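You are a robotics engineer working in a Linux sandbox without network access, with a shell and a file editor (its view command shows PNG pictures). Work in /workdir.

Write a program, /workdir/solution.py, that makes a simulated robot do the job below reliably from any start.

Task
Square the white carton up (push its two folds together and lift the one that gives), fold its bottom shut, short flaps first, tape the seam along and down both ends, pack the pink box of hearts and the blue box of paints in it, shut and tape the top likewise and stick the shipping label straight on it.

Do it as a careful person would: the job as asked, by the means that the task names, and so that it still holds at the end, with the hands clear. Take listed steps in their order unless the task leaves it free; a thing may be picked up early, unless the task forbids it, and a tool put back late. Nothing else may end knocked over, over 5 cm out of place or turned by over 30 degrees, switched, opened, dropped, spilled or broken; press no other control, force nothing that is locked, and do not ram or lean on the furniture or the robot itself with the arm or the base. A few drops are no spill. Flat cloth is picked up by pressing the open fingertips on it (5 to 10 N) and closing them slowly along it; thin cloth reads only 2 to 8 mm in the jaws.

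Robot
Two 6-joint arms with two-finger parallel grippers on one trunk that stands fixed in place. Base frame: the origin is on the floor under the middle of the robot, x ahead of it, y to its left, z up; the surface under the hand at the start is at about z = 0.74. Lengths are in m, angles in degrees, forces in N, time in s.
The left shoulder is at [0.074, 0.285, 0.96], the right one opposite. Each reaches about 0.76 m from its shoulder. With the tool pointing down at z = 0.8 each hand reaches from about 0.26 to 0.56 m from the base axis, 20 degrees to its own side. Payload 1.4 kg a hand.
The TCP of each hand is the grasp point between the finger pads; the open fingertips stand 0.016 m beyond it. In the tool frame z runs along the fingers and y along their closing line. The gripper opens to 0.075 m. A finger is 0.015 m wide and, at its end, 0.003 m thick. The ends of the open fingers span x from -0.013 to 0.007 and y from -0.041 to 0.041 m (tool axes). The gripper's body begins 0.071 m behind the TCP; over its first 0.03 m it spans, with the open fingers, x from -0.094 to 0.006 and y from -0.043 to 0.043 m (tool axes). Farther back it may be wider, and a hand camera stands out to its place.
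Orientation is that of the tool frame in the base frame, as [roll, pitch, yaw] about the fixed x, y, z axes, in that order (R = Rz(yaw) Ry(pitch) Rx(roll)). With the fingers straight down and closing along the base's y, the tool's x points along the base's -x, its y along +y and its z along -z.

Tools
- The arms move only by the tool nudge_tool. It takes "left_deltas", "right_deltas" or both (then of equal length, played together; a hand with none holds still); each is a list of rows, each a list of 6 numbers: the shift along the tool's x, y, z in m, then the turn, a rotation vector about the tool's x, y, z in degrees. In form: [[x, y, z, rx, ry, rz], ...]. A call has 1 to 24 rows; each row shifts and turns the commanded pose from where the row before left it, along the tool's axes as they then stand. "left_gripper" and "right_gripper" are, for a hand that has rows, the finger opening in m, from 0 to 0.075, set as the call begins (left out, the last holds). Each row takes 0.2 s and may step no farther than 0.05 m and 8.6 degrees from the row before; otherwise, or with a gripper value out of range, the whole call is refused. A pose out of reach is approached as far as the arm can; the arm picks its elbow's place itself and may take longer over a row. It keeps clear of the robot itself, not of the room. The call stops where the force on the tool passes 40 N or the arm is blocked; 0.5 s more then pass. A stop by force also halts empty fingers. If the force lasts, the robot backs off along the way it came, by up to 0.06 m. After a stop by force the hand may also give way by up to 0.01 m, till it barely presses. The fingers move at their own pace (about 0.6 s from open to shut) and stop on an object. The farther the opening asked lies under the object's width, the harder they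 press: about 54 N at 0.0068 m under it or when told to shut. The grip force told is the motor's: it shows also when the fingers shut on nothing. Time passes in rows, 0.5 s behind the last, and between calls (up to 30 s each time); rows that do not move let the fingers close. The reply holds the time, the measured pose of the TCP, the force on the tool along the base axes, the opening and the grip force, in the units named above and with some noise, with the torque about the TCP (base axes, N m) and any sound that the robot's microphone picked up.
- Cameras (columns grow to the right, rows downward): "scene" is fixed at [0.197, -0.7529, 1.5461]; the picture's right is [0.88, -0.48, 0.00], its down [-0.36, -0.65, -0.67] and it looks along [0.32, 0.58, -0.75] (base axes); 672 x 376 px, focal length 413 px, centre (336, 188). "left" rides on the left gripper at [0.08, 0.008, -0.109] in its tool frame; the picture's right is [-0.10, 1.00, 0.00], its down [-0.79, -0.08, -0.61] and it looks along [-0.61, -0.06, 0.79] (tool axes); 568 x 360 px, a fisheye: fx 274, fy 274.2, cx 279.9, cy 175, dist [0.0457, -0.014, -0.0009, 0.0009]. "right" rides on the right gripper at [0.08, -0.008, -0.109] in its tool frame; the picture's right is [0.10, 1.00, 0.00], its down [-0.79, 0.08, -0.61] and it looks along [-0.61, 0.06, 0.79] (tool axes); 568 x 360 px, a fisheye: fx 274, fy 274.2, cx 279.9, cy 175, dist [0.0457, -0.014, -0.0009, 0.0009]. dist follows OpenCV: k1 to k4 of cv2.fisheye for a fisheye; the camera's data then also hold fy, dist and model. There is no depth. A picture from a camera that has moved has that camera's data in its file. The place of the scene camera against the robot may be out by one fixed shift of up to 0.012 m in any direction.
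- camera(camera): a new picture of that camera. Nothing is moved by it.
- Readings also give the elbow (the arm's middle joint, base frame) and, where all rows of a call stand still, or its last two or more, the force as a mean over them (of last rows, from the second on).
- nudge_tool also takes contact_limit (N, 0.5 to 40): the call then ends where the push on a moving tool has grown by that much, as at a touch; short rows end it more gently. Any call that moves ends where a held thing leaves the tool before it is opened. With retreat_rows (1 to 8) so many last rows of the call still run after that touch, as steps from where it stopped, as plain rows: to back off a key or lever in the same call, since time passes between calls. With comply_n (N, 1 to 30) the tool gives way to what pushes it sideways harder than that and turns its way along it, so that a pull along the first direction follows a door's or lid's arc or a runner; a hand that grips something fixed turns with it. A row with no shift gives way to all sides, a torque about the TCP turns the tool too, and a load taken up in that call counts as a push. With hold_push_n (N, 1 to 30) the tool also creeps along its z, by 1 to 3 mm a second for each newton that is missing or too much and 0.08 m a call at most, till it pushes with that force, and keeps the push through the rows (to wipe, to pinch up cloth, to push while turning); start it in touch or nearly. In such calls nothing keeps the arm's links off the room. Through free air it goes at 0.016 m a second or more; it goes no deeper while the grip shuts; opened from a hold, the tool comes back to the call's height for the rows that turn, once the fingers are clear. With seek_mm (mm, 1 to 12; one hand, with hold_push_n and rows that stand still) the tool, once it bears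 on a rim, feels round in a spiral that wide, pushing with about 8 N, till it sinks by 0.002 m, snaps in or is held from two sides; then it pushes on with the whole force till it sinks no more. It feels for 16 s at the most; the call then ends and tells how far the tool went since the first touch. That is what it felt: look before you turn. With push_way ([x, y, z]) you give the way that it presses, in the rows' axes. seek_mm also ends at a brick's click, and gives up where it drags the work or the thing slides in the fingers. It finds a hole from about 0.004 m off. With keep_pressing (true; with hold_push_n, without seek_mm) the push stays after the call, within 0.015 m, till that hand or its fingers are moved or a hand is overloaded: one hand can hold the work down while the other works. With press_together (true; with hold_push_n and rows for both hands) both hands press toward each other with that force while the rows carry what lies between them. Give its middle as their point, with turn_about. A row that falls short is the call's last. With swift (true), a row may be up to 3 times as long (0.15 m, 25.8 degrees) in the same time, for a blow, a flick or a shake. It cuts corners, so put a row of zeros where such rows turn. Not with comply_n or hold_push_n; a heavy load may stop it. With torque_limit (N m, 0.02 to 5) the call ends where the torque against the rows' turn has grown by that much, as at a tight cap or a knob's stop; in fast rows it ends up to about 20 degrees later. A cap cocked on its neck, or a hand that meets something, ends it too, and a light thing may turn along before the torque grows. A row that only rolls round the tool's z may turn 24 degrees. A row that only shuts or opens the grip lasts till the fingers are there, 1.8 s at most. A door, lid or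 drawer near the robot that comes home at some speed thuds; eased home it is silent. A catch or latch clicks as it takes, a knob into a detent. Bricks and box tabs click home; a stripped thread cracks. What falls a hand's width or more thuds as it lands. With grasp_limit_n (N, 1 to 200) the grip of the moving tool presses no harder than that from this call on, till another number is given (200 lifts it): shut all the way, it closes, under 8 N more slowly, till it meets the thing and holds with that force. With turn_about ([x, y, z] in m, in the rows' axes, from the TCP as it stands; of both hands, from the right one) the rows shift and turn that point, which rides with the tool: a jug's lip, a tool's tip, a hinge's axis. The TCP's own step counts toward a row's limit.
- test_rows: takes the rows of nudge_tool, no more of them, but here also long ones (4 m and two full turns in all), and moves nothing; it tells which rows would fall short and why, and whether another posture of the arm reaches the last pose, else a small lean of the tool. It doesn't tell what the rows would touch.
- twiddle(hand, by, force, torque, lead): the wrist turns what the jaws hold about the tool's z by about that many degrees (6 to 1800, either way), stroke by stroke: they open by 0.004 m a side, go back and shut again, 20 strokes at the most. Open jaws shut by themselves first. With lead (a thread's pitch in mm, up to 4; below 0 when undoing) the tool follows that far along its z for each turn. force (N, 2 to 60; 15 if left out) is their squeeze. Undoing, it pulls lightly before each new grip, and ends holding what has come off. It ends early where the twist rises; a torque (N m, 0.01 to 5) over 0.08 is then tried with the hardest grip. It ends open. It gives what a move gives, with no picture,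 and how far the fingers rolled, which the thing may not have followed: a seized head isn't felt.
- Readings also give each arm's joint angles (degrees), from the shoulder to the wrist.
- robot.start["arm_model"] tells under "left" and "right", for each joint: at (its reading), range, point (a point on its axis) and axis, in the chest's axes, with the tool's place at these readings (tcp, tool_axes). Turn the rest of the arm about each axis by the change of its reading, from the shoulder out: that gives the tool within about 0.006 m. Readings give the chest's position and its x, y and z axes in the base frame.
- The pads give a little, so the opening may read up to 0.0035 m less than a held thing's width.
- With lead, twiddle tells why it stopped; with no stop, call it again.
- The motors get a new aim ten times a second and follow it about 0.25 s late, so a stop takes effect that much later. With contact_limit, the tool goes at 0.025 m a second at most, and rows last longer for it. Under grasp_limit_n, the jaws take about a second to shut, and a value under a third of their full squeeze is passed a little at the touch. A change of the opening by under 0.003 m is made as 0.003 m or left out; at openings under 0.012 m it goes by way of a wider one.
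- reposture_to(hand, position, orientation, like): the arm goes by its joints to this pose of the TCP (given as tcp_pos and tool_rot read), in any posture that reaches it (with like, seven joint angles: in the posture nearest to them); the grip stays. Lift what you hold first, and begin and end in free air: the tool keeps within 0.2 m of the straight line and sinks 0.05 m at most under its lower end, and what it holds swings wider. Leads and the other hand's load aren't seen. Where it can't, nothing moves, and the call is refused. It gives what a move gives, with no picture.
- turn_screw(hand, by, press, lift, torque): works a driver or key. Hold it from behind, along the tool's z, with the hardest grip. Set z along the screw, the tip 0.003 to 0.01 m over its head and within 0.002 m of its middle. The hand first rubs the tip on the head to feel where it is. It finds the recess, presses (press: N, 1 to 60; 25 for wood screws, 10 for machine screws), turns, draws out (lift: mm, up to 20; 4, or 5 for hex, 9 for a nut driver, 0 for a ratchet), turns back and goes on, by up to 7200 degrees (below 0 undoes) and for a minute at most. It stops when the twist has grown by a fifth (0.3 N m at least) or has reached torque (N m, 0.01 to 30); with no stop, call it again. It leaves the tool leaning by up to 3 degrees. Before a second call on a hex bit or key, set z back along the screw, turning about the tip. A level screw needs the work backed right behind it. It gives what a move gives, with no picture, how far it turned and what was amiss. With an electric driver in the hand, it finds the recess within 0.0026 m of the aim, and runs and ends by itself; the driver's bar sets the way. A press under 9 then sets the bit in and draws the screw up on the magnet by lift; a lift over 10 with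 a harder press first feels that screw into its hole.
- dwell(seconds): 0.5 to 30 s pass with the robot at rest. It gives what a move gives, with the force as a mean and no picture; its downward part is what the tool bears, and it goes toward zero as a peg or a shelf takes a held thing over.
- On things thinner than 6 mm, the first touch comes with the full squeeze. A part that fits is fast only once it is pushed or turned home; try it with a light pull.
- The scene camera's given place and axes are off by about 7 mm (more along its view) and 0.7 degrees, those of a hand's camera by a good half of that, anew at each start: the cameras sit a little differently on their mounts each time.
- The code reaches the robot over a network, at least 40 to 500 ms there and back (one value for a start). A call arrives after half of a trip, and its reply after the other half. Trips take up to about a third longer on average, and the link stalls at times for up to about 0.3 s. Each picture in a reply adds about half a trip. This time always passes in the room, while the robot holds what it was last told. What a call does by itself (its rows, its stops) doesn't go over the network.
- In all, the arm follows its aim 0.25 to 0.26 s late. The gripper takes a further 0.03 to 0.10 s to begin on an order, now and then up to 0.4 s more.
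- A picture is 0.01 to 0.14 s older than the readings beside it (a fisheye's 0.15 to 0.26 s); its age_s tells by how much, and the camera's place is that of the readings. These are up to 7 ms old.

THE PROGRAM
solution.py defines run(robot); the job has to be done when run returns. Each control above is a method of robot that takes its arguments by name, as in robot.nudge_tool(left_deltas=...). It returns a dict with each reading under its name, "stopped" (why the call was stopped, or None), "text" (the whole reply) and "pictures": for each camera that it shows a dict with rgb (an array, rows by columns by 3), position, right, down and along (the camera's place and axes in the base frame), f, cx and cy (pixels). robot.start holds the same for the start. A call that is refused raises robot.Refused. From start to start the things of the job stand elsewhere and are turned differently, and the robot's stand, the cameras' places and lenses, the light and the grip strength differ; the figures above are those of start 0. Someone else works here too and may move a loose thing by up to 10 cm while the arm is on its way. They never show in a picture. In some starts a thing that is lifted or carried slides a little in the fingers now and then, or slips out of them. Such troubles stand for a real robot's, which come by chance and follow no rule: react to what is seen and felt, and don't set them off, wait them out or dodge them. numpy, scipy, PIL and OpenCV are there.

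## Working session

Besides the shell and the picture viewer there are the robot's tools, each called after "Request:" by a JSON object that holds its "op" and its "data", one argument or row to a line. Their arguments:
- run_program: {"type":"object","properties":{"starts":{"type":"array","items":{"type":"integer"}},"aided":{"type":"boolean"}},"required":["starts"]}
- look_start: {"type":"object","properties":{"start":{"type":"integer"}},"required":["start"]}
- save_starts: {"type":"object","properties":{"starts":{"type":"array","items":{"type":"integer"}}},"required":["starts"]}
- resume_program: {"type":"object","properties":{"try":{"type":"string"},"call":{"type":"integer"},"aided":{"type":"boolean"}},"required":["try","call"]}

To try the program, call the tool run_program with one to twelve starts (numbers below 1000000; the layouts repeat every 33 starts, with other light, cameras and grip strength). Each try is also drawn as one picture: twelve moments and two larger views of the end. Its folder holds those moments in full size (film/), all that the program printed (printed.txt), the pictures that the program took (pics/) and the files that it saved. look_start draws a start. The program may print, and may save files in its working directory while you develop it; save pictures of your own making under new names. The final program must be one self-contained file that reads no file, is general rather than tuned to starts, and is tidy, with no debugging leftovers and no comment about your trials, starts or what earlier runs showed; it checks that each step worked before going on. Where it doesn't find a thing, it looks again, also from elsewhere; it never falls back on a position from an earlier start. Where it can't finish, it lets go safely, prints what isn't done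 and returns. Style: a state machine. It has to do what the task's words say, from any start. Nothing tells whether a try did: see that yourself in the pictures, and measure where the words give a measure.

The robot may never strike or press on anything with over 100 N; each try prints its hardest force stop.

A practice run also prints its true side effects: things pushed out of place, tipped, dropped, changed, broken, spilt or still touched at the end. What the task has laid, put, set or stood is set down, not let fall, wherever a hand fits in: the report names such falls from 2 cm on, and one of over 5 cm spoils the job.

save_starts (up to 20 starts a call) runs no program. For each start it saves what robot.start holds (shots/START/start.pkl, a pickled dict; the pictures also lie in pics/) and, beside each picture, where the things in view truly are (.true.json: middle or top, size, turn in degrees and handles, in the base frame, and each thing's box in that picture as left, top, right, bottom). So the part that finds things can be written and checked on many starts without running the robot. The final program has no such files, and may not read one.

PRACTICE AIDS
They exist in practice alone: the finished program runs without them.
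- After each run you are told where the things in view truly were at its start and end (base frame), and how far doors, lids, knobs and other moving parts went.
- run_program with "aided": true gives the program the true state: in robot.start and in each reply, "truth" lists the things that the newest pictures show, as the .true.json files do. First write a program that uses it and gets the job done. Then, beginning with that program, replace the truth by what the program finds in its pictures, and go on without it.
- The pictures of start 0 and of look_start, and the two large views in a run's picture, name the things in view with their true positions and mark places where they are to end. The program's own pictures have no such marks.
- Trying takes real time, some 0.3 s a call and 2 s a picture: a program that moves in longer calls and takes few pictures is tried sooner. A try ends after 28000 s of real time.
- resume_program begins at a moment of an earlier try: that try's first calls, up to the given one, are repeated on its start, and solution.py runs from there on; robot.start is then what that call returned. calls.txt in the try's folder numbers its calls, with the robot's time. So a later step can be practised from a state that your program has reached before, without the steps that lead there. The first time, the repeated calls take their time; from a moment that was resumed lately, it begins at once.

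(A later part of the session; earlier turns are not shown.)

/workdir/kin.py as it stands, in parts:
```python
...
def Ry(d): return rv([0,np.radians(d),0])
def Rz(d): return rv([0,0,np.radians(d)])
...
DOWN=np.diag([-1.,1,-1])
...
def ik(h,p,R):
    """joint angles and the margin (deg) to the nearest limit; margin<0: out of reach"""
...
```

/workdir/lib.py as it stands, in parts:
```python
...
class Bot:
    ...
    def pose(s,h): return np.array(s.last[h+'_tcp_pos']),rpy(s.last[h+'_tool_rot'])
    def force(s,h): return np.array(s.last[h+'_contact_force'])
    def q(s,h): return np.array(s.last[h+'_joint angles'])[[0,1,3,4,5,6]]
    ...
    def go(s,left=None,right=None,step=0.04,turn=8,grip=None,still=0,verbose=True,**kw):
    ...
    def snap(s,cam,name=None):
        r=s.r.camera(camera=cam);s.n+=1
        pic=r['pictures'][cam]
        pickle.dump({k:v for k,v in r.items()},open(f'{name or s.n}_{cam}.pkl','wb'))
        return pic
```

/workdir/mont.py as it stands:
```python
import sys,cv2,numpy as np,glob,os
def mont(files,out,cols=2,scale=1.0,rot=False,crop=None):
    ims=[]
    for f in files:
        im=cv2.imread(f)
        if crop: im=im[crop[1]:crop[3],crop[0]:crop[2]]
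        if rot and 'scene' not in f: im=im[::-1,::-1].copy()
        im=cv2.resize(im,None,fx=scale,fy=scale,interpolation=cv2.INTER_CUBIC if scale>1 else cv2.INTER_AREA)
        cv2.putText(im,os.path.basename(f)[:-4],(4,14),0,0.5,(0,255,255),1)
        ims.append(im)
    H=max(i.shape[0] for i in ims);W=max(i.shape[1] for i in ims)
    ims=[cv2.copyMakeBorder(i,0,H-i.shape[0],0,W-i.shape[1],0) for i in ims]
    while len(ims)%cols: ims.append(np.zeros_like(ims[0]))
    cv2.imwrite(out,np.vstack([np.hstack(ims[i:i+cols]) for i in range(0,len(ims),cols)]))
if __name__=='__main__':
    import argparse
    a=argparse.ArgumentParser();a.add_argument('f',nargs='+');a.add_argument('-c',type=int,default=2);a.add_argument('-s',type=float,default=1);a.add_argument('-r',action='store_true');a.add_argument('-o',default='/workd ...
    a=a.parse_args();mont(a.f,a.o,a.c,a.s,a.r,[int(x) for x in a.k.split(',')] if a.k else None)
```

View /workdir/v/b.png

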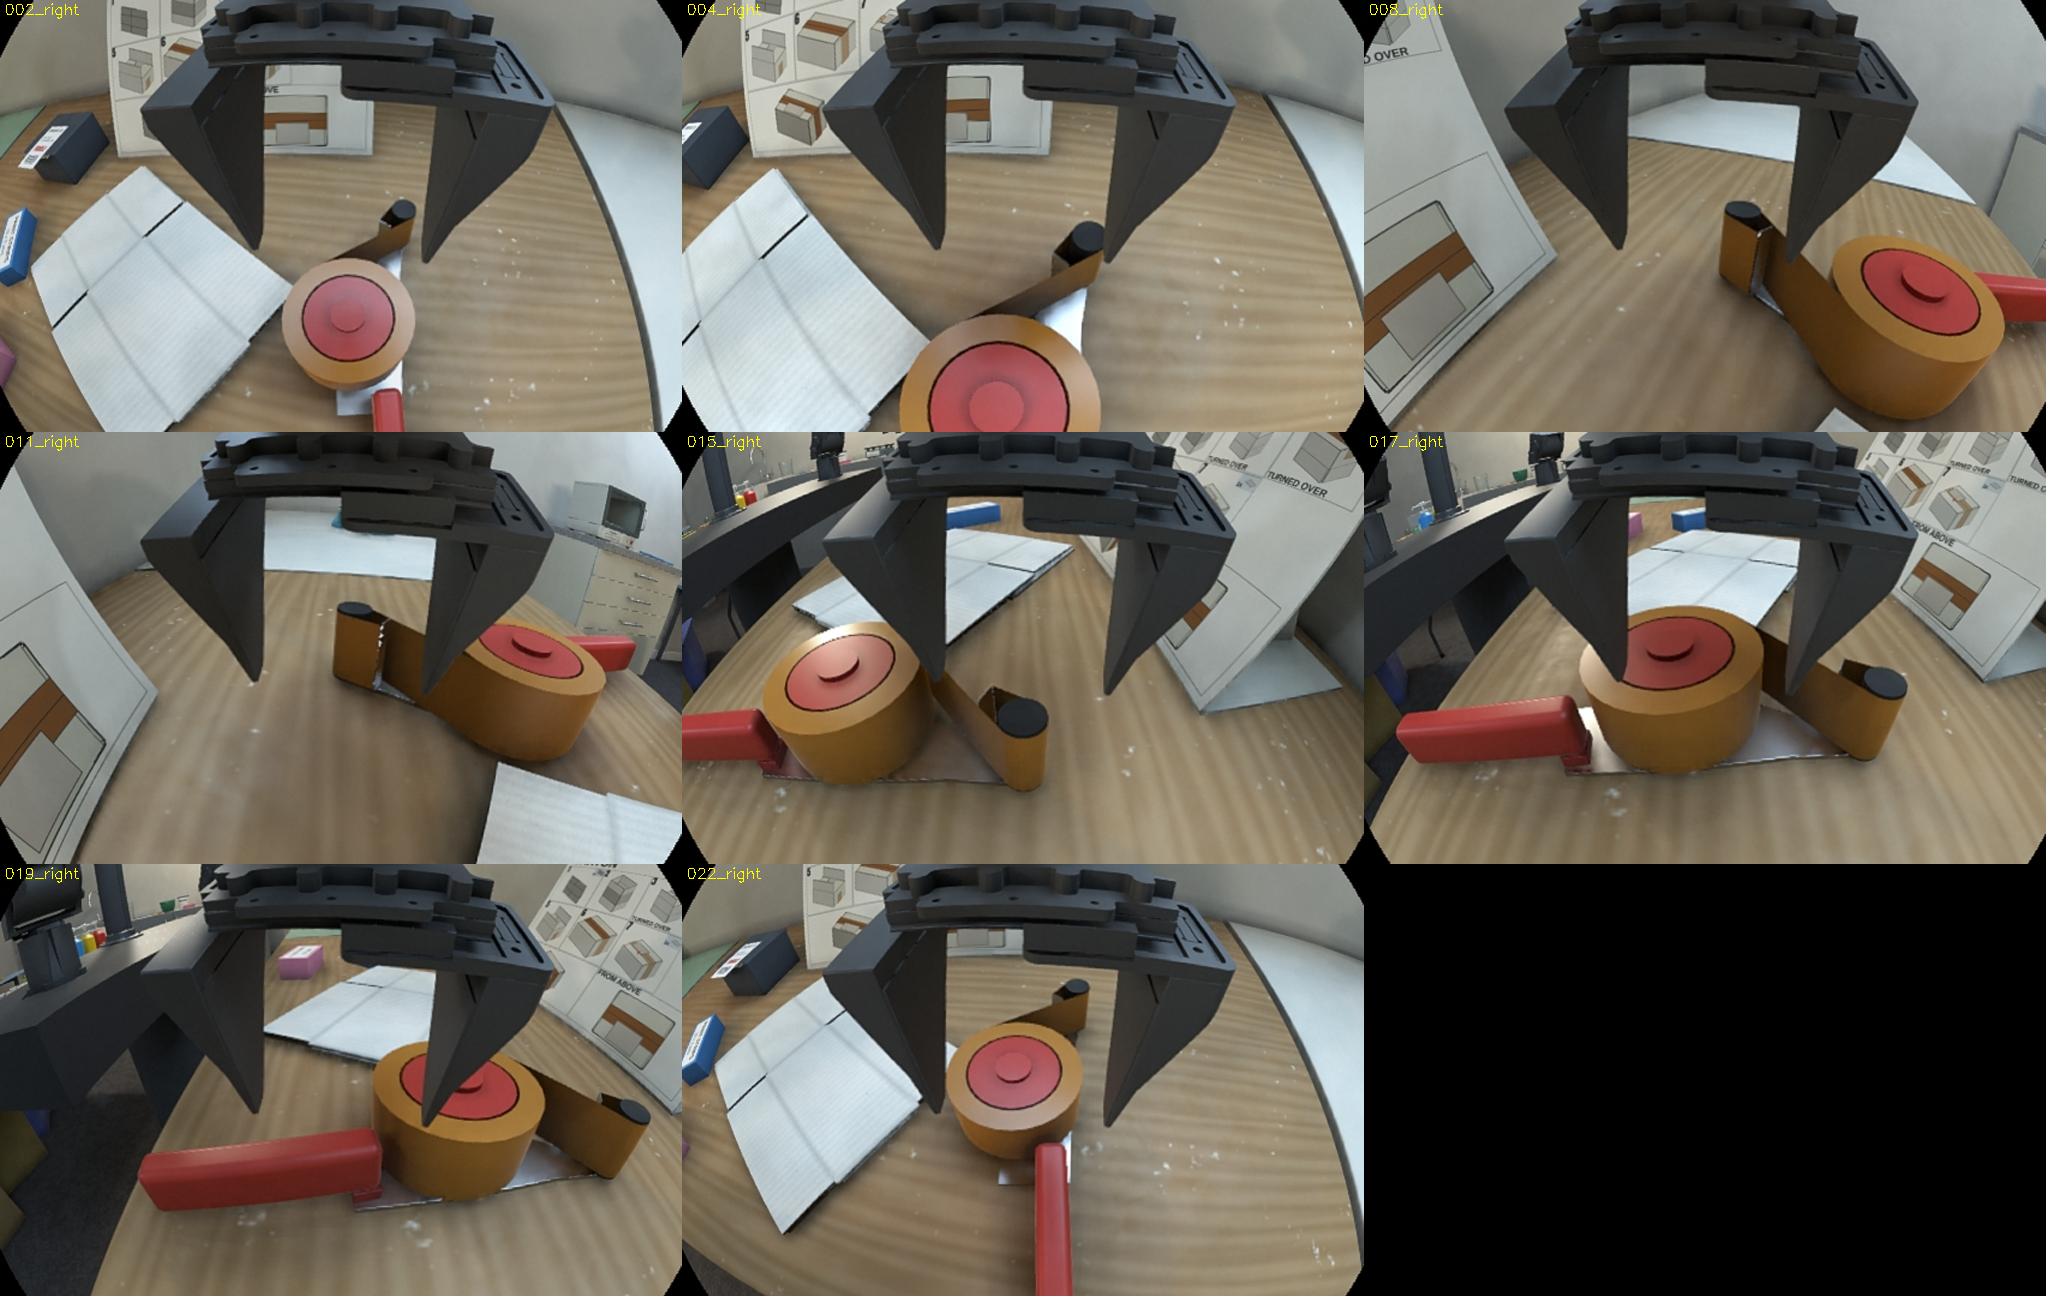

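```bash
cd /workdir; cat > cam.py <<'EOF'
import numpy as np,cv2
def axes(pic): return np.array([pic['right'],pic['down'],pic['along']],float)
def project(pic,P):
    c=(np.asarray(P,float)-pic['position'])@axes(pic).T
    if pic.get('model')=='fisheye':
        r=np.hypot(c[...,0],c[...,1])+1e-12; t=np.arctan2(r,c[...,2]); k=pic['dist'];t2=t*t
        s=t*(1+t2*(k[0]+t2*(k[1]+t2*(k[2]+t2*k[3]))))/r
        s=np.where(t<1.5,s,1e3)
        return np.stack([pic['cx']+pic['f']*s*c[...,0],pic['cy']+pic['fy']*s*c[...,1]],-1)
    z=np.maximum(c[...,2],1e-3)
    return np.stack([pic['cx']+pic['f']*c[...,0]/z,pic['cy']+pic['f']*c[...,1]/z],-1)
def rays(pic,uv):
    uv=np.asarray(uv,float)
    x=(uv[...,0]-pic['cx'])/pic['f'];y=(uv[...,1]-pic['cy'])/pic.get('fy',pic['f'])
    if pic.get('model')=='fisheye':
        d=np.hypot(x,y)+1e-12;t=d.copy();k=pic['dist']
        for _ in range(8):
            t2=t*t;t=d/(1+t2*(k[0]+t2*(k[1]+t2*(k[2]+t2*k[3]))))
        c=np.stack([np.sin(t)*x/d,np.sin(t)*y/d,np.cos(t)],-1)
    else:
        c=np.stack([x,y,np.ones_like(x)],-1);c/=np.linalg.norm(c,axis=-1,keepdims=True)
    return c@axes(pic)
def onz(pic,uv,z):
    d=rays(pic,uv);return pic['position']+d*((z-pic['position'][2])/d[...,2:3])
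def topview(pic,z=0.74,x=(0.1,1.0),y=(-0.8,0.6),res=0.004):
    X,Y=np.meshgrid(np.arange(x[1],x[0],-res),np.arange(y[1],y[0],-res),indexing='ij')
    uv=project(pic,np.stack([X,Y,np.full_like(X,z)],-1)).astype(np.float32)
    return cv2.remap(pic['rgb'],uv[...,0],uv[...,1],cv2.INTER_LINEAR)
EOF
python3 -c "
import pickle,cv2,numpy as np
from cam import *
ims=[]
for s in range(33):
    d=pickle.load(open(f'shots/{s}/start.pkl','rb'))
    im=topview(d['pictures']['scene'])[...,::-1].copy()
    for x in (0.2,0.3,0.4,0.5,0.6,0.7):
        for y in np.arange(-0.6,0.5,0.1): cv2.circle(im,(int((0.6-y)/0.004),int((1-x)/0.004)),2 if abs(y)<0.01 else 1,(0,255,0) if x!=0.4 else (0,0,255),-1)
    cv2.putText(im,str(s),(5,25),0,0.8,(0,255,255),2);ims.append(im)
ims+=[ims[0]*0]*3
cv2.imwrite('v/m.png',np.vstack([np.hstack(ims[i*6:i*6+6]) for i in range(6)]))
"
```

```text
(no output)
```

View /workdir/v/m.png

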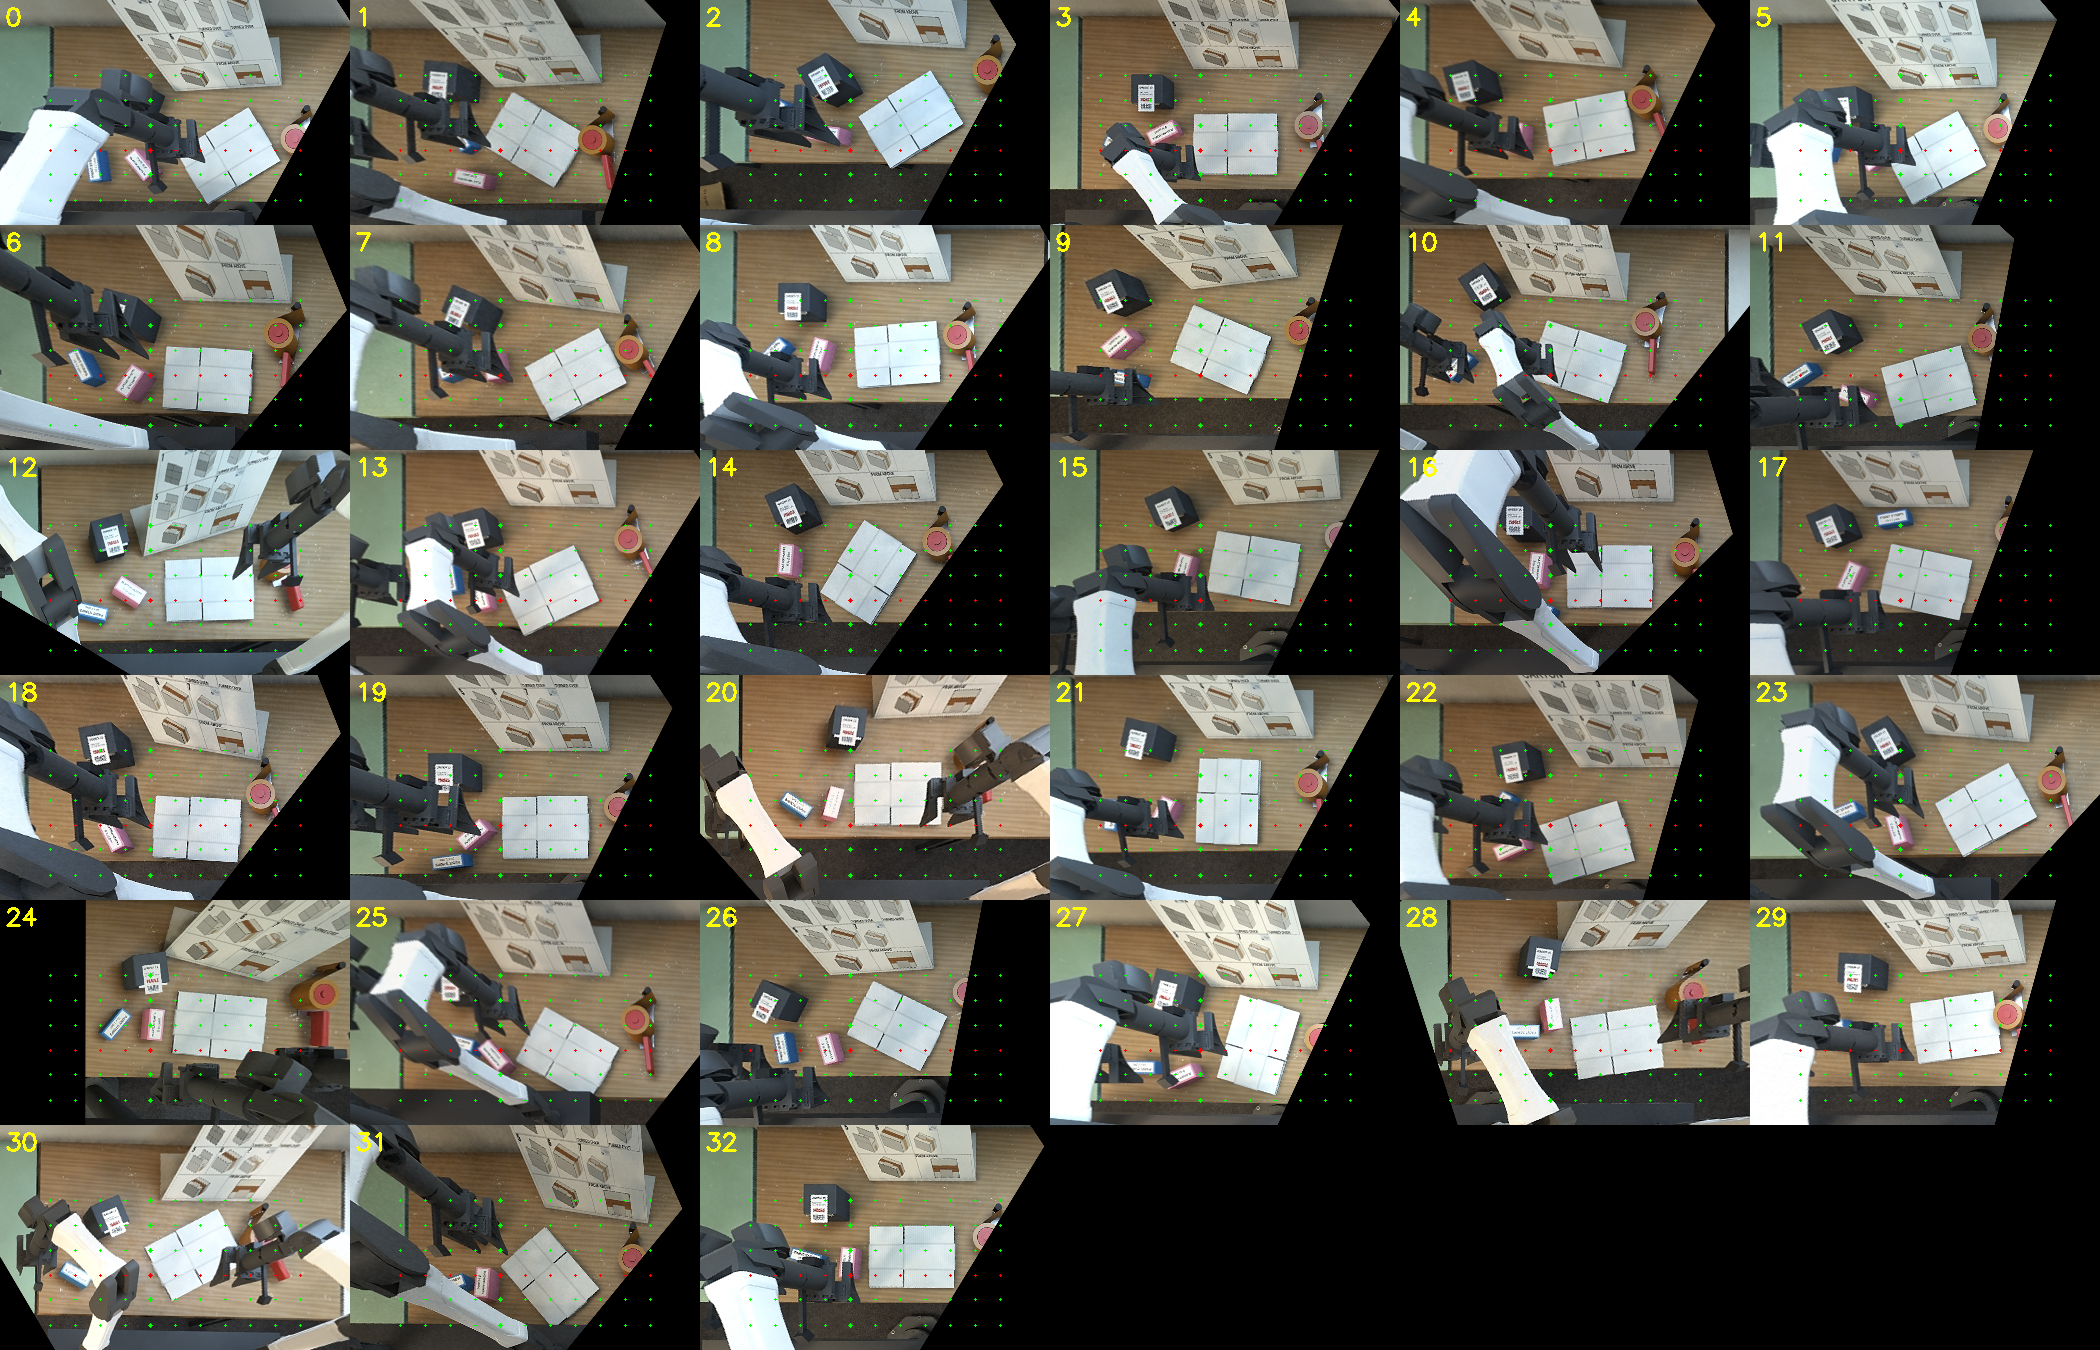

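```bash
cd /workdir; cat > solution.py <<'EOF'
import sys; sys.path.insert(0,'/workdir')
from lib import *
def run(robot):
    b=Bot(robot);h='right'
    P=lambda *a: np.array(a)
    def rep(tag):
        qc=ik(h,*b.cmd[h])[0];q=b.q(h);p,R=b.pose(h)
        print(tag,'t',b.last['time_s'],'dq',(qc-q).round(1),'p',p,'F',b.force(h),b.last['right_ft_torque'],b.last['stopped'])
    def g(p,R,n=1,**k):
        b.go(right=(p,R),verbose=False,**k);rep('go')
        for i in range(n):
            b.last=robot.dwell(seconds=0.7);rep('  dw')
    R=Ry(-20)@DOWN
    g(P(0.42,-0.25,0.85),R,3,grip={'right':0.0})
    for d in ([0.03,0,0],[-0.03,0,0],[0,0.03,0],[0,-0.03,0],[0,0,0.03],[0,0,-0.03],[0,0,-0.003],[0,0,-0.003],[0,0,0.003],[0,0,0.003]):
        g(b.cmd[h][0]+d,R,1)
    for z in (0.79,0.77,0.76,0.75,0.74,0.73,0.72,0.70):
        g(P(0.42,-0.25,z),R,0,still=3)
    for y in (-0.24,-0.23,-0.22,-0.20,-0.18):
        g(P(0.42,y,0.72),R,0,still=3)
    g(P(0.42,-0.2,0.85),R,1)
    g(P(0.42,-0.2,0.70),R,1,contact_limit=6)
    print(b.last['text'])
    g(b.cmd[h][0],R,1)
    g(b.cmd[h][0]+[0,0,0.05],R,1)
EOF
```

```text
(no output)
```

Request:
{"op": "run_program", "data": {
  "starts": [19]
}}

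```text
start 19: the program ran to its end; ended at 56 s after 45 calls; force stops 1, the hardest at 51 N; side effects: none; picture: runs/006_start19/film.png
truly, at the start (base frame, m): white carton middle [0.379, -0.12, 0.742], turned -90.0 degrees; pink box of hearts middle [0.346, 0.061, 0.76], turned 40.0 degrees; white carton inside top [0.334, -0.12, 0.813], turned -90.0 degrees; blue box of paints middle [0.244, 0.161, 0.757], turned 7.0 degrees; shipping label middle [0.537, 0.12, 0.815], turned -90.0 degrees; white carton left bottom flap middle [0.297, -0.09, 0.748], turned to 0.0 degrees (shut 90.0, open 0.0); white carton front bottom flap middle [0.293, -0.12, 0.742], turned to 0.0 degrees (shut 90.0, open 0.0); white carton left wall middle [0.379, -0.09, 0.748], turned to 2.0 degrees (shut 90.0, open 0.0); white carton back bottom flap middle [0.293, -0.26, 0.751], turned to 0.0 degrees (shut 90.0, open 0.0); white carton back wall middle [0.379, -0.26, 0.751], turned to 178.0 degrees (shut 90.0, open 0.0); white carton left top flap middle [0.461, -0.09, 0.748], turned to 0.0 degrees (shut 90.0, open 0.0); white carton right bottom flap middle [0.297, -0.29, 0.744], turned to -0.0 degrees (shut 90.0, open 0.0); white carton front top flap middle [0.465, -0.12, 0.742], turned to 0.0 degrees (shut 90.0, open 0.0); white carton right wall middle [0.379, -0.29, 0.744], turned to 2.0 degrees (shut 90.0, open 0.0); white carton back top flap middle [0.465, -0.26, 0.751], turned to 0.0 degrees (shut 90.0, open 0.0); label feeder middle [0.57, 0.12, 0.777], turned -90.0 degrees
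truly, at the end (base frame, m): white carton middle [0.372, -0.101, 0.742], turned -85.0 degrees; pink box of hearts middle [0.346, 0.061, 0.76], turned 40.0 degrees; white carton inside top [0.328, -0.104, 0.813], turned -85.0 degrees; blue box of paints middle [0.244, 0.161, 0.757], turned 7.0 degrees; shipping label middle [0.537, 0.12, 0.815], turned -90.0 degrees; white carton back wall middle [0.384, -0.24, 0.751], turned to 178.0 degrees (shut 90.0, open 0.0); white carton back top flap middle [0.47, -0.233, 0.751], turned to 0.0 degrees (shut 90.0, open 0.0); white carton right wall middle [0.386, -0.27, 0.744], turned to 2.0 degrees (shut 90.0, open 0.0); white carton front top flap middle [0.458, -0.094, 0.742], turned to 0.2 degrees (shut 90.0, open 0.0); white carton back bottom flap middle [0.298, -0.247, 0.751], turned to 0.0 degrees (shut 90.0, open 0.0); white carton right bottom flap middle [0.304, -0.277, 0.744], turned to 0.0 degrees (shut 90.0, open 0.0); white carton left wall middle [0.369, -0.071, 0.748], turned to 2.0 degrees (shut 90.0, open 0.0); white carton left top flap middle [0.452, -0.064, 0.748], turned to 0.0 degrees (shut 90.0, open 0.0); white carton front bottom flap middle [0.286, -0.108, 0.742], turned to -0.0 degrees (shut 90.0, open 0.0); white carton left bottom flap middle [0.287, -0.078, 0.748], turned to 0.0 degrees (shut 90.0, open 0.0); red tape gun middle [0.408, -0.506, 0.769], turned 10.0 degrees
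truly, parts that move: white carton left bottom flap turns from 90 (shut) to 0 (open) degrees: 0 at the start, 0 to 0 on the way, 0 at the end; white carton front bottom flap turns from 90 (shut) to 0 (open) degrees: 0 at the start, 0 to 0 on the way, -0 at the end; white carton left wall turns from 90 (shut) to 0 (open) degrees: 2 at the start, 2 to 2 on the way, 2 at the end; white carton back bottom flap turns from 90 (shut) to 0 (open) degrees: 0 at the start, 0 to 0 on the way, 0 at the end; white carton back wall turns from 90 (shut) to 0 (open) degrees: 178 at the start, 178 to 178 on the way, 178 at the end; white carton left top flap turns from 90 (shut) to 0 (open) degrees: 0 at the start, 0 to 0 on the way, 0 at the end; white carton right bottom flap turns from 90 (shut) to 0 (open) degrees: -0 at the start, -0 to -0 on the way, 0 at the end; white carton front top flap turns from 90 (shut) to 0 (open) degrees: 0 at the start, 0 to 0.2 on the way, 0.2 at the end
7.   1.9 -8.6 -1.   1.1] p [ 0.4256 -0.2463  0.7626] F [-8.3 -2.  36. ] [0.01, 0.41, 0.02] None
go t 39.2 dq [ 0.7  7.1  1.4 -8.2 -3.1  2. ] p [ 0.4254 -0.2445  0.7627] F [-8.2 -3.3 35.6] [-0.01, 0.39, 0.07] None
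go t 40.6 dq [ 1.   7.2  0.9 -7.9 -5.3  2.9] p [ 0.4253 -0.2427  0.7627] F [-10.6  -4.8  36.7] [-0.05, 0.25, 0.05] None
go t 41.9 dq [ 1.4  7.   0.6 -8.2 -9.3  4.3] p [ 0.4253 -0.239   0.7629] F [-9.4 -6.6 34.8] [-0.09, 0.23, 0.11] None
go t 43.3 dq [  1.9   6.5   0.5  -8.8 -13.2   5.5] p [ 0.4252 -0.2356  0.7628] F [-9.6 -8.9 33.1] [-0.14, 0.2, 0.11] None
go t 44.7 dq [-0.8 -1.  -1.8  3.3 -0.7 -0.3] p [ 0.4197 -0.1966  0.8381] F [ 0.   0.8 -0.1] [-0.02, -0.06, -0.02] None
  dw t 45.9 dq [-0.7 -0.8 -1.7  1.1 -0.5 -0.3] p [ 0.4116 -0.1988  0.838 ] F [ 0.1  0.9 -1. ] [-0.01, -0.04, -0.02] None
go t 50.4 dq [-0.  -0.   0.   0.  -0.   0.1] p [ 0.4182 -0.197   0.7729] F [-0.1 -0.2  3.1] [-0.03, 0.04, 0.01] stopped in row 3 (right hand): the force on the tool changed by as much as was asked; the commanded pose now lies on the row's line, as far along as the tool got
  dw t 51.6 dq [-0.  -0.   0.  -0.1 -0.   0.1] p [ 0.4182 -0.197   0.773 ] F [-0.3 -0.6  2.5] [0.0, -0.04, 0.01] None
time_s: 51.6
left_tcp_pos: [0.3202, 0.0853, 0.9564]
left_tool_rot: [-179.1, 0.0, 179.4]
left_contact_force: [0.0, 0.5, 0.8]
left_mean force: [0.11, 0.17, -0.22]
left_ft_torque: [0.02, 0.01, 0.0]
left_finger_gap: 0.075
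left_gripper_force: 0.0
left_joint angles: [35.0, 21.9, 0.0, 83.7, 73.9, 89.3, 34.4]
left_elbow: [0.1569, 0.232, 1.205]
right_tcp_pos: [0.4182, -0.197, 0.773]
right_tool_rot: [-179.6, 20.0, -179.7]
right_contact_force: [-0.3, -0.6, 2.5]
right_mean force: [-0.58, 0.14, 3.21]
right_ft_torque: [0.0, -0.04, 0.01]
right_finger_gap: 0.0
right_gripper_force: 0.1
right_joint angles: [16.9, 30.0, 0.0, 117.6, 13.4, 96.0, 15.6]
right_elbow: [0.205, -0.256, 1.189]
chest position: [-0.0001, 0.0001, 0.96]
chest axes: [[1.0, 0.0, 0.0001], [0.0, 1.0, 0.0], [-0.0001, 0.0, 1.0]]
stops so far: 1, the hardest at 51 N
go t 52.4 dq [-0.2 -0.1  0.1 -0.2 -0.3  0.2] p [ 0.4183 -0.197   0.773 ] F [-0.1  0.2  2.6] [0.0, -0.02, -0.04] None
  dw t 53.7 dq [-0.2 -0.   0.1 -0.2 -0.3  0.2] p [ 0.4183 -0.197   0.773 ] F [-0.9  0.7  1.8] [-0.01, 0.0, 0.0] None
go t 54.6 dq [-0.1 -1.2 -0.6  2.3 -0.3  0.2] p [ 0.421  -0.1967  0.8143] F [ 0.1  0.  -0.4] [-0.01, -0.05, -0.02] None
  dw t 55.9 dq [-0.1 -1.1 -0.4  0.6 -0.2  0.2] p [ 0.4156 -0.1984  0.8147] F [-0.8  0.2 -1.8] [0.01, -0.04, -0.03] None
```

```bash
cd /workdir; head -32 runs/006_start19/printed.txt | cut -c1-330
```

```text
go t 1.8 dq [-0.3  0.6  0.8 -3.3  0.  -1.6] p [ 0.412  -0.248   0.8553] F [ 0.  -0.1  0.7] [0.05, 0.1, -0.03] None
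  dw t 3.0 dq [-0.2  0.5  0.8 -1.   0.  -0.7] p [ 0.4215 -0.248   0.8564] F [-0.1  1.1  1. ] [0.03, 0.05, -0.02] None
  dw t 4.3 dq [-0.1  0.5  0.8 -0.9  0.  -0.7] p [ 0.4214 -0.248   0.8563] F [0.3 0.2 1.5] [0.02, 0.07, -0.03] None
  dw t 5.5 dq [-0.1  0.5  0.7 -0.9  0.  -0.7] p [ 0.4213 -0.2481  0.8561] F [-0.1  0.5  0.7] [0.03, 0.03, -0.02] None
go t 6.3 dq [-0.4  0.9 -1.3  1.2 -0.2 -0.8] p [ 0.4486 -0.2469  0.8508] F [-1.9 -0.1  0.6] [0.02, 0.08, -0.01] None
  dw t 7.5 dq [-0.4  0.8 -1.1  0.7 -0.2 -0.7] p [ 0.4481 -0.2475  0.8507] F [-3.9  0.8  0.3] [0.0, -0.02, 0.0] None
go t 8.3 dq [-0.1 -2.1  0.7 -0.9  0.  -0.2] p [ 0.416  -0.2499  0.8398] F [ 2.4  0.1 -1.6] [-0.01, -0.03, 0.01] None
  dw t 9.5 dq [-0.1 -1.6  0.5 -0.4  0.  -0.2] p [ 0.4177 -0.2497  0.8425] F [ 3.6 -0.1  0. ] [0.01, 0.05, 0.05] None
go t 10.3 dq [ 0.4 -0.5 -0.9  0.3  0.9  1.2] p [ 0.4143 -0.222   0.8426] F [-2.1  0.4 -1.4] [-0.06, -0.05, 0.01] None
  dw t 11.5 dq [ 0.2 -0.5 -0.7  0.2  0.5  0.3] p [ 0.4152 -0.2211  0.8434] F [-1.1 -1.4 -0.6] [0.01, -0.01, 0.01] None
go t 12.3 dq [-0.4 -1.6  0.7 -0.4 -0.7 -1.6] p [ 0.4198 -0.2483  0.8436] F [2.2 0.5 0.3] [0.03, 0.01, -0.04] None
  dw t 13.6 dq [-0.1 -1.6  0.7 -0.4 -0.5 -0.7] p [ 0.4198 -0.2498  0.8437] F [ 1.8  0.8 -1.1] [-0.03, 0.02, -0.03] None
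go t 14.3 dq [-0.2 -1.6 -0.7  1.9 -0.5 -0.8] p [ 0.4211 -0.249   0.8683] F [ 0.2 -0.4 -1.1] [-0.04, 0.01, -0.03] None
  dw t 15.6 dq [-0.2 -1.3 -0.4  0.6 -0.5 -0.8] p [ 0.4184 -0.2495  0.8709] F [-0.1 -0.2 -0.5] [-0.03, -0.05, 0.0] None
go t 16.3 dq [-0.1  0.9  1.3 -2.4 -0.5 -0.7] p [ 0.4197 -0.2496  0.8596] F [-0.2  1.3  0.9] [0.02, 0.02, -0.01] None
  dw t 17.6 dq [-0.1  0.6  1.1 -1.2 -0.5 -0.7] p [ 0.4231 -0.2492  0.8579] F [0.4 0.4 2.3] [-0.05, 0.05, -0.02] None
go t 18.3 dq [-0.1  0.7  1.1 -1.2 -0.5 -0.6] p [ 0.4234 -0.2493  0.8558] F [0.4 0.7 1.2] [-0.01, 0.03, -0.01] None
  dw t 19.6 dq [-0.1  0.7  1.  -1.1 -0.5 -0.6] p [ 0.4237 -0.2493  0.8555] F [-0.6  0.6  1.2] [-0.06, 0.03, -0.03] None
go t 20.3 dq [-0.1  0.8  1.  -1.3 -0.5 -0.6] p [ 0.4226 -0.2494  0.8522] F [0.5 0.5 2.5] [-0.01, 0.07, -0.03] None
  dw t 21.6 dq [-0.1  0.7  1.  -1.1 -0.5 -0.6] p [ 0.423  -0.2494  0.8519] F [-0.2 -0.1  2.2] [0.02, 0.04, -0.02] None
go t 22.3 dq [-0.1  0.4  0.6 -0.4 -0.5 -0.6] p [ 0.423  -0.2495  0.8521] F [0.1 0.5 1.2] [-0.02, 0.03, -0.04] None
  dw t 23.6 dq [-0.1  0.4  0.6 -0.4 -0.5 -0.6] p [ 0.4229 -0.2495  0.8521] F [0.  0.3 1.3] [0.0, 0.07, -0.03] None
go t 24.4 dq [-0.1  0.1  0.3  0.2 -0.5 -0.6] p [ 0.4228 -0.2496  0.8521] F [ 0.4 -0.2 -0.1] [0.01, -0.03, -0.01] None
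  dw t 25.6 dq [-0.1  0.1  0.3  0.2 -0.5 -0.6] p [ 0.4228 -0.2497  0.8521] F [ 0.6 -0.6  0.2] [-0.01, -0.04, -0.01] None
go t 27.2 dq [-0.1  0.6  0.6 -1.1 -0.5 -0.6] p [ 0.4209 -0.2497  0.7948] F [ 0.5 -0.2  1.1] [-0.03, 0.02, -0.03] None
go t 28.6 dq [-0.1  0.6  0.5 -0.7 -0.5 -0.6] p [ 0.4225 -0.2496  0.7749] F [-0.8  1.2  0.5] [-0.02, 0.04, -0.02] None
go t 29.9 dq [-0.1  1.5  0.8 -1.8 -0.5 -0.5] p [ 0.424  -0.2497  0.7711] F [-0.2  1.3  6. ] [-0.05, 0.09, -0.03] None
go t 31.3 dq [-0.1  3.   1.1 -3.5 -0.5 -0.5] p [ 0.424  -0.2497  0.7695] F [-2.5  0.7 13. ] [-0.01, 0.16, 0.0] None
go t 32.6 dq [-0.1  4.6  1.3 -5.3 -0.5 -0.5] p [ 0.424  -0.2497  0.7687] F [-5.7 -1.8 21. ] [-0.02, 0.28, -0.07] None
go t 34.0 dq [-0.   6.2  1.5 -7.1 -0.4 -0.3] p [ 0.424  -0.2499  0.7673] F [-9.1 -0.5 29.5] [-0.02, 0.21, -0.01] None
go t 35.4 dq [-0.1  7.2  1.5 -8.9 -0.4 -0.3] p [ 0.4222 -0.2499  0.763 ] F [-11.   -1.5  34.4] [0.02, 0.29, -0.07] None
go t 36.3 dq [-0.   0.   0.1 -0.1  0.   0.1] p [ 0.4277 -0.2496  0.7677] F [-8.7 -0.9 24.9] [0.0, 0.29, 0.02] stopped in row 2 (right hand): the force on the tool passed its limit at 51 N (the readings are from after the stop); the commanded pose is now the measured one
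```

```bash
cd /workdir; cat >> lib.py <<'EOF'
def P(*a): return np.array(a,float)
def tool(az,tilt,roll=0): return Rz(az)@Ry(-tilt)@DOWN@Rz(roll)
def truth(r):
    T={t['name']:t for t in r.get('truth',[])}
    return T
def brief(r):
    T=truth(r);o=[]
    for n,t in T.items():
        if 'now' in t:
            w=n.split()
            o.append(w[2][0].upper()+(w[3][0] if len(w)>4 else 'W')+'=%.0f'%t['now'])
    s=' '.join(sorted(o,key=lambda a:(a[1],a[0])))
    for n in ('white carton','red tape gun'):
        if n in T: t=T[n];s+=f" | {n[-6:]} {t['centre']} y{t['yaw']} t{t['tilt']}"
    return s
def _fix(s,left=None,right=None,n=2,**kw):
    "bring the measured pose onto the aim"
    A={h:a for h,a in (('left',left),('right',right)) if a is not None}
    for i in range(n):
        W={}
        for h,(p,R) in A.items():
            pm,Rm=s.pose(h);pc,Rc=s.cmd[h]
            W[h]=(pc+(p-pm),R@Rm.T@Rc)
        s.go(**W,still=2,verbose=(i==n-1),**kw)
Bot.fix=_fix
EOF
cat > solution.py <<'EOF'
import sys; sys.path.insert(0,'/workdir')
from lib import *
import time
def run(robot):
    t0=time.time()
    b=Bot(robot)
    c=P(0.378,-0.111,0.74);u=Rz(-94)[:,0];w=Rz(-94)[:,1];Z=P(0,0,1)
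    RL=tool(-94,30);RR=tool(86,10)
    def tipL(du,z): return (c+u*du+Z*z-RL@[0,0,0.016],RL)
    def tipR(du,z,R=RR): return (c+u*du+Z*z-R@[0,0,0.016],R)
    b.go(left=tipL(-0.125,0.06),right=tipR(0.265,0.08),grip={'left':0.06,'right':0.06},still=3)
    b.go(left=tipL(-0.125,0.0),right=tipR(0.262,-0.005),still=3,step=0.02)
    b.snap('scene');b.snap('left');b.snap('right')
    b.go(left=tipL(-0.10,0.002),right=tipR(0.235,0.0),still=3,step=0.01)
    print(brief(b.last))
    for a in (8,16,30,45,60,75,90,100):
        r=0.125
        b.go(right=tipR(0.1+r*np.cos(np.radians(a)),(r if a<50 else 0.12)*np.sin(np.radians(a))),still=2,step=0.01)
        if a in(16,45,90): b.snap('scene')
        print(brief(b.last))
    b.snap('scene')
    b.go(right=tipR(0.16,0.13),still=2,step=0.01);print(brief(b.last))
    b.go(right=tipR(0.22,0.2),still=2,step=0.01);print(brief(b.last))
    b.last=robot.dwell(seconds=5);print(brief(b.last))
    b.snap('scene')
    print(time.time()-t0)
EOF
```

```text
(no output)
```

Request:
{"op": "run_program", "data": {
  "starts": [18],
  "aided": true
}}

```text
start 18: the program ran to its end; ended at 39 s after 22 calls; force stops 0; side effects: none; picture: runs/007_start18/film.png
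truly, at the start (base frame, m): white carton middle [0.378, -0.111, 0.742], turned -94.0 degrees; pink box of hearts middle [0.339, 0.121, 0.76], turned 117.0 degrees; white carton inside top [0.334, -0.108, 0.813], turned -94.0 degrees; blue box of paints middle [0.488, 0.243, 0.757], turned -82.0 degrees; shipping label middle [0.629, 0.124, 0.815], turned -79.0 degrees; white carton front bottom flap middle [0.292, -0.105, 0.742], turned to 0.0 degrees (shut 90.0, open 0.0); white carton left bottom flap middle [0.298, -0.076, 0.748], turned to 0.0 degrees (shut 90.0, open 0.0); white carton back bottom flap middle [0.283, -0.245, 0.751], turned to 0.0 degrees (shut 90.0, open 0.0); white carton left wall middle [0.38, -0.081, 0.748], turned to 2.0 degrees (shut 90.0, open 0.0); white carton back wall middle [0.37, -0.25, 0.751], turned to 178.0 degrees (shut 90.0, open 0.0); white carton right bottom flap middle [0.285, -0.275, 0.744], turned to -0.0 degrees (shut 90.0, open 0.0); white carton right wall middle [0.368, -0.281, 0.744], turned to 2.0 degrees (shut 90.0, open 0.0); white carton left top flap middle [0.463, -0.086, 0.748], turned to 0.0 degrees (shut 90.0, open 0.0); white carton front top flap middle [0.465, -0.116, 0.742], turned to 0.0 degrees (shut 90.0, open 0.0); white carton back top flap middle [0.456, -0.256, 0.751], turned to 0.0 degrees (shut 90.0, open 0.0); red tape gun middle [0.455, -0.464, 0.769], turned 21.0 degrees
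truly, at the end (base frame, m): white carton middle [0.384, -0.108, 0.742], turned -93.0 degrees; pink box of hearts middle [0.339, 0.121, 0.76], turned 117.0 degrees; white carton inside top [0.34, -0.106, 0.813], turned -93.0 degrees; blue box of paints middle [0.488, 0.243, 0.757], turned -82.0 degrees; white carton left wall middle [0.386, -0.078, 0.748], turned to 2.0 degrees (shut 90.0, open 0.0); white carton left bottom flap middle [0.303, -0.074, 0.748], turned to 0.1 degrees (shut 90.0, open 0.0); white carton left top flap middle [0.468, -0.082, 0.748], turned to 0.1 degrees (shut 90.0, open 0.0); white carton front bottom flap middle [0.298, -0.104, 0.742], turned to 0.1 degrees (shut 90.0, open 0.0); white carton front top flap middle [0.47, -0.112, 0.742], turned to -0.0 degrees (shut 90.0, open 0.0); white carton right wall middle [0.376, -0.278, 0.744], turned to 2.0 degrees (shut 90.0, open 0.0); white carton back wall middle [0.377, -0.248, 0.751], turned to 178.0 degrees (shut 90.0, open 0.0); white carton right bottom flap middle [0.293, -0.274, 0.744], turned to -0.0 degrees (shut 90.0, open 0.0); white carton back bottom flap middle [0.291, -0.243, 0.75], turned to 0.3 degrees (shut 90.0, open 0.0); white carton right top flap middle [0.458, -0.282, 0.744], turned to -0.0 degrees (shut 90.0, open 0.0); white carton back top flap middle [0.463, -0.252, 0.75], turned to 0.4 degrees (shut 90.0, open 0.0); red tape gun middle [0.455, -0.464, 0.769], turned 21.0 degrees
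truly, parts that move: white carton front bottom flap turns from 90 (shut) to 0 (open) degrees: 0 at the start, 0 to 0.1 on the way, 0.1 at the end; white carton left bottom flap turns from 90 (shut) to 0 (open) degrees: 0 at the start, 0 to 0.1 on the way, 0.1 at the end; white carton back bottom flap turns from 90 (shut) to 0 (open) degrees: 0 at the start, 0 to 0.3 on the way, 0.3 at the end; white carton left wall turns from 90 (shut) to 0 (open) degrees: 2 at the start, 2 to 2.1 on the way, 2 at the end; white carton back wall turns from 90 (shut) to 0 (open) degrees: 178 at the start, 178 to 178 on the way, 178 at the end; white carton right bottom flap turns from 90 (shut) to 0 (open) degrees: -0 at the start, -0 to -0 on the way, -0 at the end; white carton right wall turns from 90 (shut) to 0 (open) degrees: 2 at the start, 2 to 2 on the way, 2 at the end; white carton left top flap turns from 90 (shut) to 0 (open) degrees: 0 at the start, 0 to 0.1 on the way, 0.1 at the end
0 | carton [0.379, -0.105, 0.75] y-94.0 t5 | pe gun [0.455, -0.464, 0.769] y21.0 t0
t=15.3 right p=[ 0.3592 -0.3478  0.8133] err=[ -4.0792 -26.2825  -4.9569] [-5.9  0.9 -0. ] F=[-0.8 -6.8 -1.6] gap=0.0602 0.1 stop=None
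BW=178 LW=2 RW=2 Bb=0 Fb=0 Lb=0 Rb=-0 Bt=0 Ft=-0 Lt=0 Rt=-0 | carton [0.379, -0.103, 0.758] y-94.0 t10 | pe gun [0.455, -0.464, 0.769] y21.0 t0
t=17.3 right p=[ 0.3595 -0.3377  0.8421] err=[ -5.1649 -35.999   -2.0453] [-8.5  0.9 -0.1] F=[ -1.5 -10.5  -0.1] gap=0.0602 0.1 stop=None
BW=178 LW=2 RW=2 Bb=0 Fb=0 Lb=0 Rb=-0 Bt=0 Ft=-0 Lt=0 Rt=-0 | carton [0.379, -0.099, 0.766] y-94.0 t14 | pe gun [0.455, -0.464, 0.769] y21.0 t0
t=19.7 right p=[ 0.3602 -0.3263  0.8617] err=[ -6.2708 -50.4242   2.02  ] [-11.6   1.1  -0.3] F=[ -0.3 -12.8   1.9] gap=0.0602 0.0 stop=None
BW=178 LW=2 RW=2 Bb=0 Fb=0 Lb=0 Rb=-0 Bt=0 Ft=-0 Lt=0 Rt=-0 | carton [0.379, -0.093, 0.772] y-95.0 t18 | pe gun [0.455, -0.464, 0.769] y21.0 t0
t=21.6 right p=[ 0.3596 -0.3106  0.8789] err=[ -8.9738 -64.7984   7.232 ] [-15.2   1.5  -0.6] F=[ -1.9 -17.3   4.5] gap=0.0602 0.0 stop=None
BW=178 LW=2 RW=2 Bb=0 Fb=0 Lb=0 Rb=-0 Bt=0 Ft=-0 Lt=0 Rt=-0 | carton [0.379, -0.083, 0.777] y-95.0 t21 | pe gun [0.455, -0.464, 0.769] y21.0 t0
t=23.6 right p=[ 0.3564 -0.2942  0.8949] err=[-14.4305 -80.672   19.1431] [-18.7   1.8  -1. ] F=[ -3.  -19.9   7.7] gap=0.0598 0.1 stop=None
BW=178 LW=2 RW=2 Bb=0 Fb=0 Lb=0 Rb=-0 Bt=0 Ft=-0 Lt=0 Rt=-0 | carton [0.378, -0.074, 0.782] y-95.0 t24 | pe gun [0.455, -0.464, 0.769] y21.0 t0
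t=25.8 right p=[ 0.3559 -0.2826  0.8965] err=[-16.4447 -90.7251  22.5661] [-20.8   2.1  -1.3] F=[ -3.9 -21.4   8.5] gap=0.0598 0.0 stop=None
BW=178 LW=2 RW=2 Bb=0 Fb=0 Lb=0 Rb=-0 Bt=0 Ft=-0 Lt=0 Rt=-0 | carton [0.378, -0.064, 0.782] y-96.0 t24 | pe gun [0.455, -0.464, 0.769] y21.0 t0
t=29.2 right p=[ 0.3616 -0.2925  0.886 ] err=[ -5.0452 -19.1181   0.2431] [-5.7  1.7 -0.9] F=[ 2.6 -3.   0.8] gap=0.0602 0.0 stop=None
BW=178 LW=2 RW=2 Bb=0 Fb=0 Lb=0 Rb=-0 Bt=0 Ft=-0 Lt=0 Rt=-0 | carton [0.38, -0.064, 0.779] y-94.0 t22 | pe gun [0.455, -0.464, 0.769] y21.0 t0
t=32.4 right p=[ 0.3595 -0.3331  0.9458] err=[-2.9598  0.1357 -9.9569] [-0.6  1.6 -0.2] F=[-0.1  0.8 -0.8] gap=0.0602 0.1 stop=None
BW=178 LW=2 RW=2 Bb=0 Fb=0 Lb=0 Rb=-0 Bt=0 Ft=-0 Lt=0 Rt=-0 | carton [0.384, -0.108, 0.742] y-93.0 t0 | pe gun [0.455, -0.464, 0.769] y21.0 t0
BW=178 LW=2 RW=2 Bb=0 Fb=0 Lb=0 Rb=-0 Bt=0 Ft=-0 Lt=0 Rt=-0 | carton [0.384, -0.108, 0.742] y-93.0 t0 | pe gun [0.455, -0.464, 0.769] y21.0 t0
29.060506343841553
```

```bash
cd /workdir/runs/007_start18; head -8 printed.txt | cut -c1-220; cd pics;  python3 /workdir/mont.py $(ls 0*_scene.png | tail -n +2 | head -4) 00[1-9]_left.png 00[1-9]_right.png -r -s 1 -c 3
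```

```text
t=3.9 left p=[0.3853 0.0303 0.8158] err=[-1.9776  8.624   1.9436] [1.  0.6 1.1] F=[-1.7  1.5  0.4] gap=0.0602 0.1 stop=None
t=3.9 right p=[ 0.3621 -0.3806  0.8411] err=[ 2.7793 -2.4739  5.3431] [-0.8 -0.4 -0.5] F=[-0.3 -0.4 -0.2] gap=0.0602 0.0 stop=None
t=6.3 left p=[0.3941 0.0222 0.7634] err=[6.8224 0.524  9.5436] [ 0.  -0.9  0.9] F=[0.1 0.1 0.9] gap=0.0602 0.1 stop=None
t=6.3 right p=[ 0.3592 -0.378   0.7559] err=[-0.33   -2.8666  5.1431] [-0.6  0.2 -0.1] F=[-0.2 -1.2  4.5] gap=0.0602 0.4 stop=None
t=9.5 left p=[ 0.3846 -0.0007  0.7608] err=[-0.9337  2.5631  4.9436] [-0.3 -0.2 -0.3] F=[-2.   2.3  1. ] gap=0.0602 0.0 stop=None
t=9.5 right p=[ 0.3615 -0.3615  0.7559] err=[  0.0866 -13.3008   0.1431] [-2.9  0.6  0.1] F=[ 1.4 -2.9  0.5] gap=0.0602 0.0 stop=None
BW=178 LW=2 RW=2 Bb=0 Fb=0 Lb=0 Rb=-0 Bt=0 Ft=0 Lt=0 Rt=-0 | carton [0.379, -0.109, 0.742] y-94.0 t0 | pe gun [0.455, -0.464, 0.769] y21.0 t0
t=11.3 right p=[ 0.3615 -0.3562  0.7693] err=[ -0.6958 -19.19    -3.8536] [-4.1  0.4  0. ] F=[-0.1 -5.4 -1.1] gap=0.0602 0.0 stop=None
```

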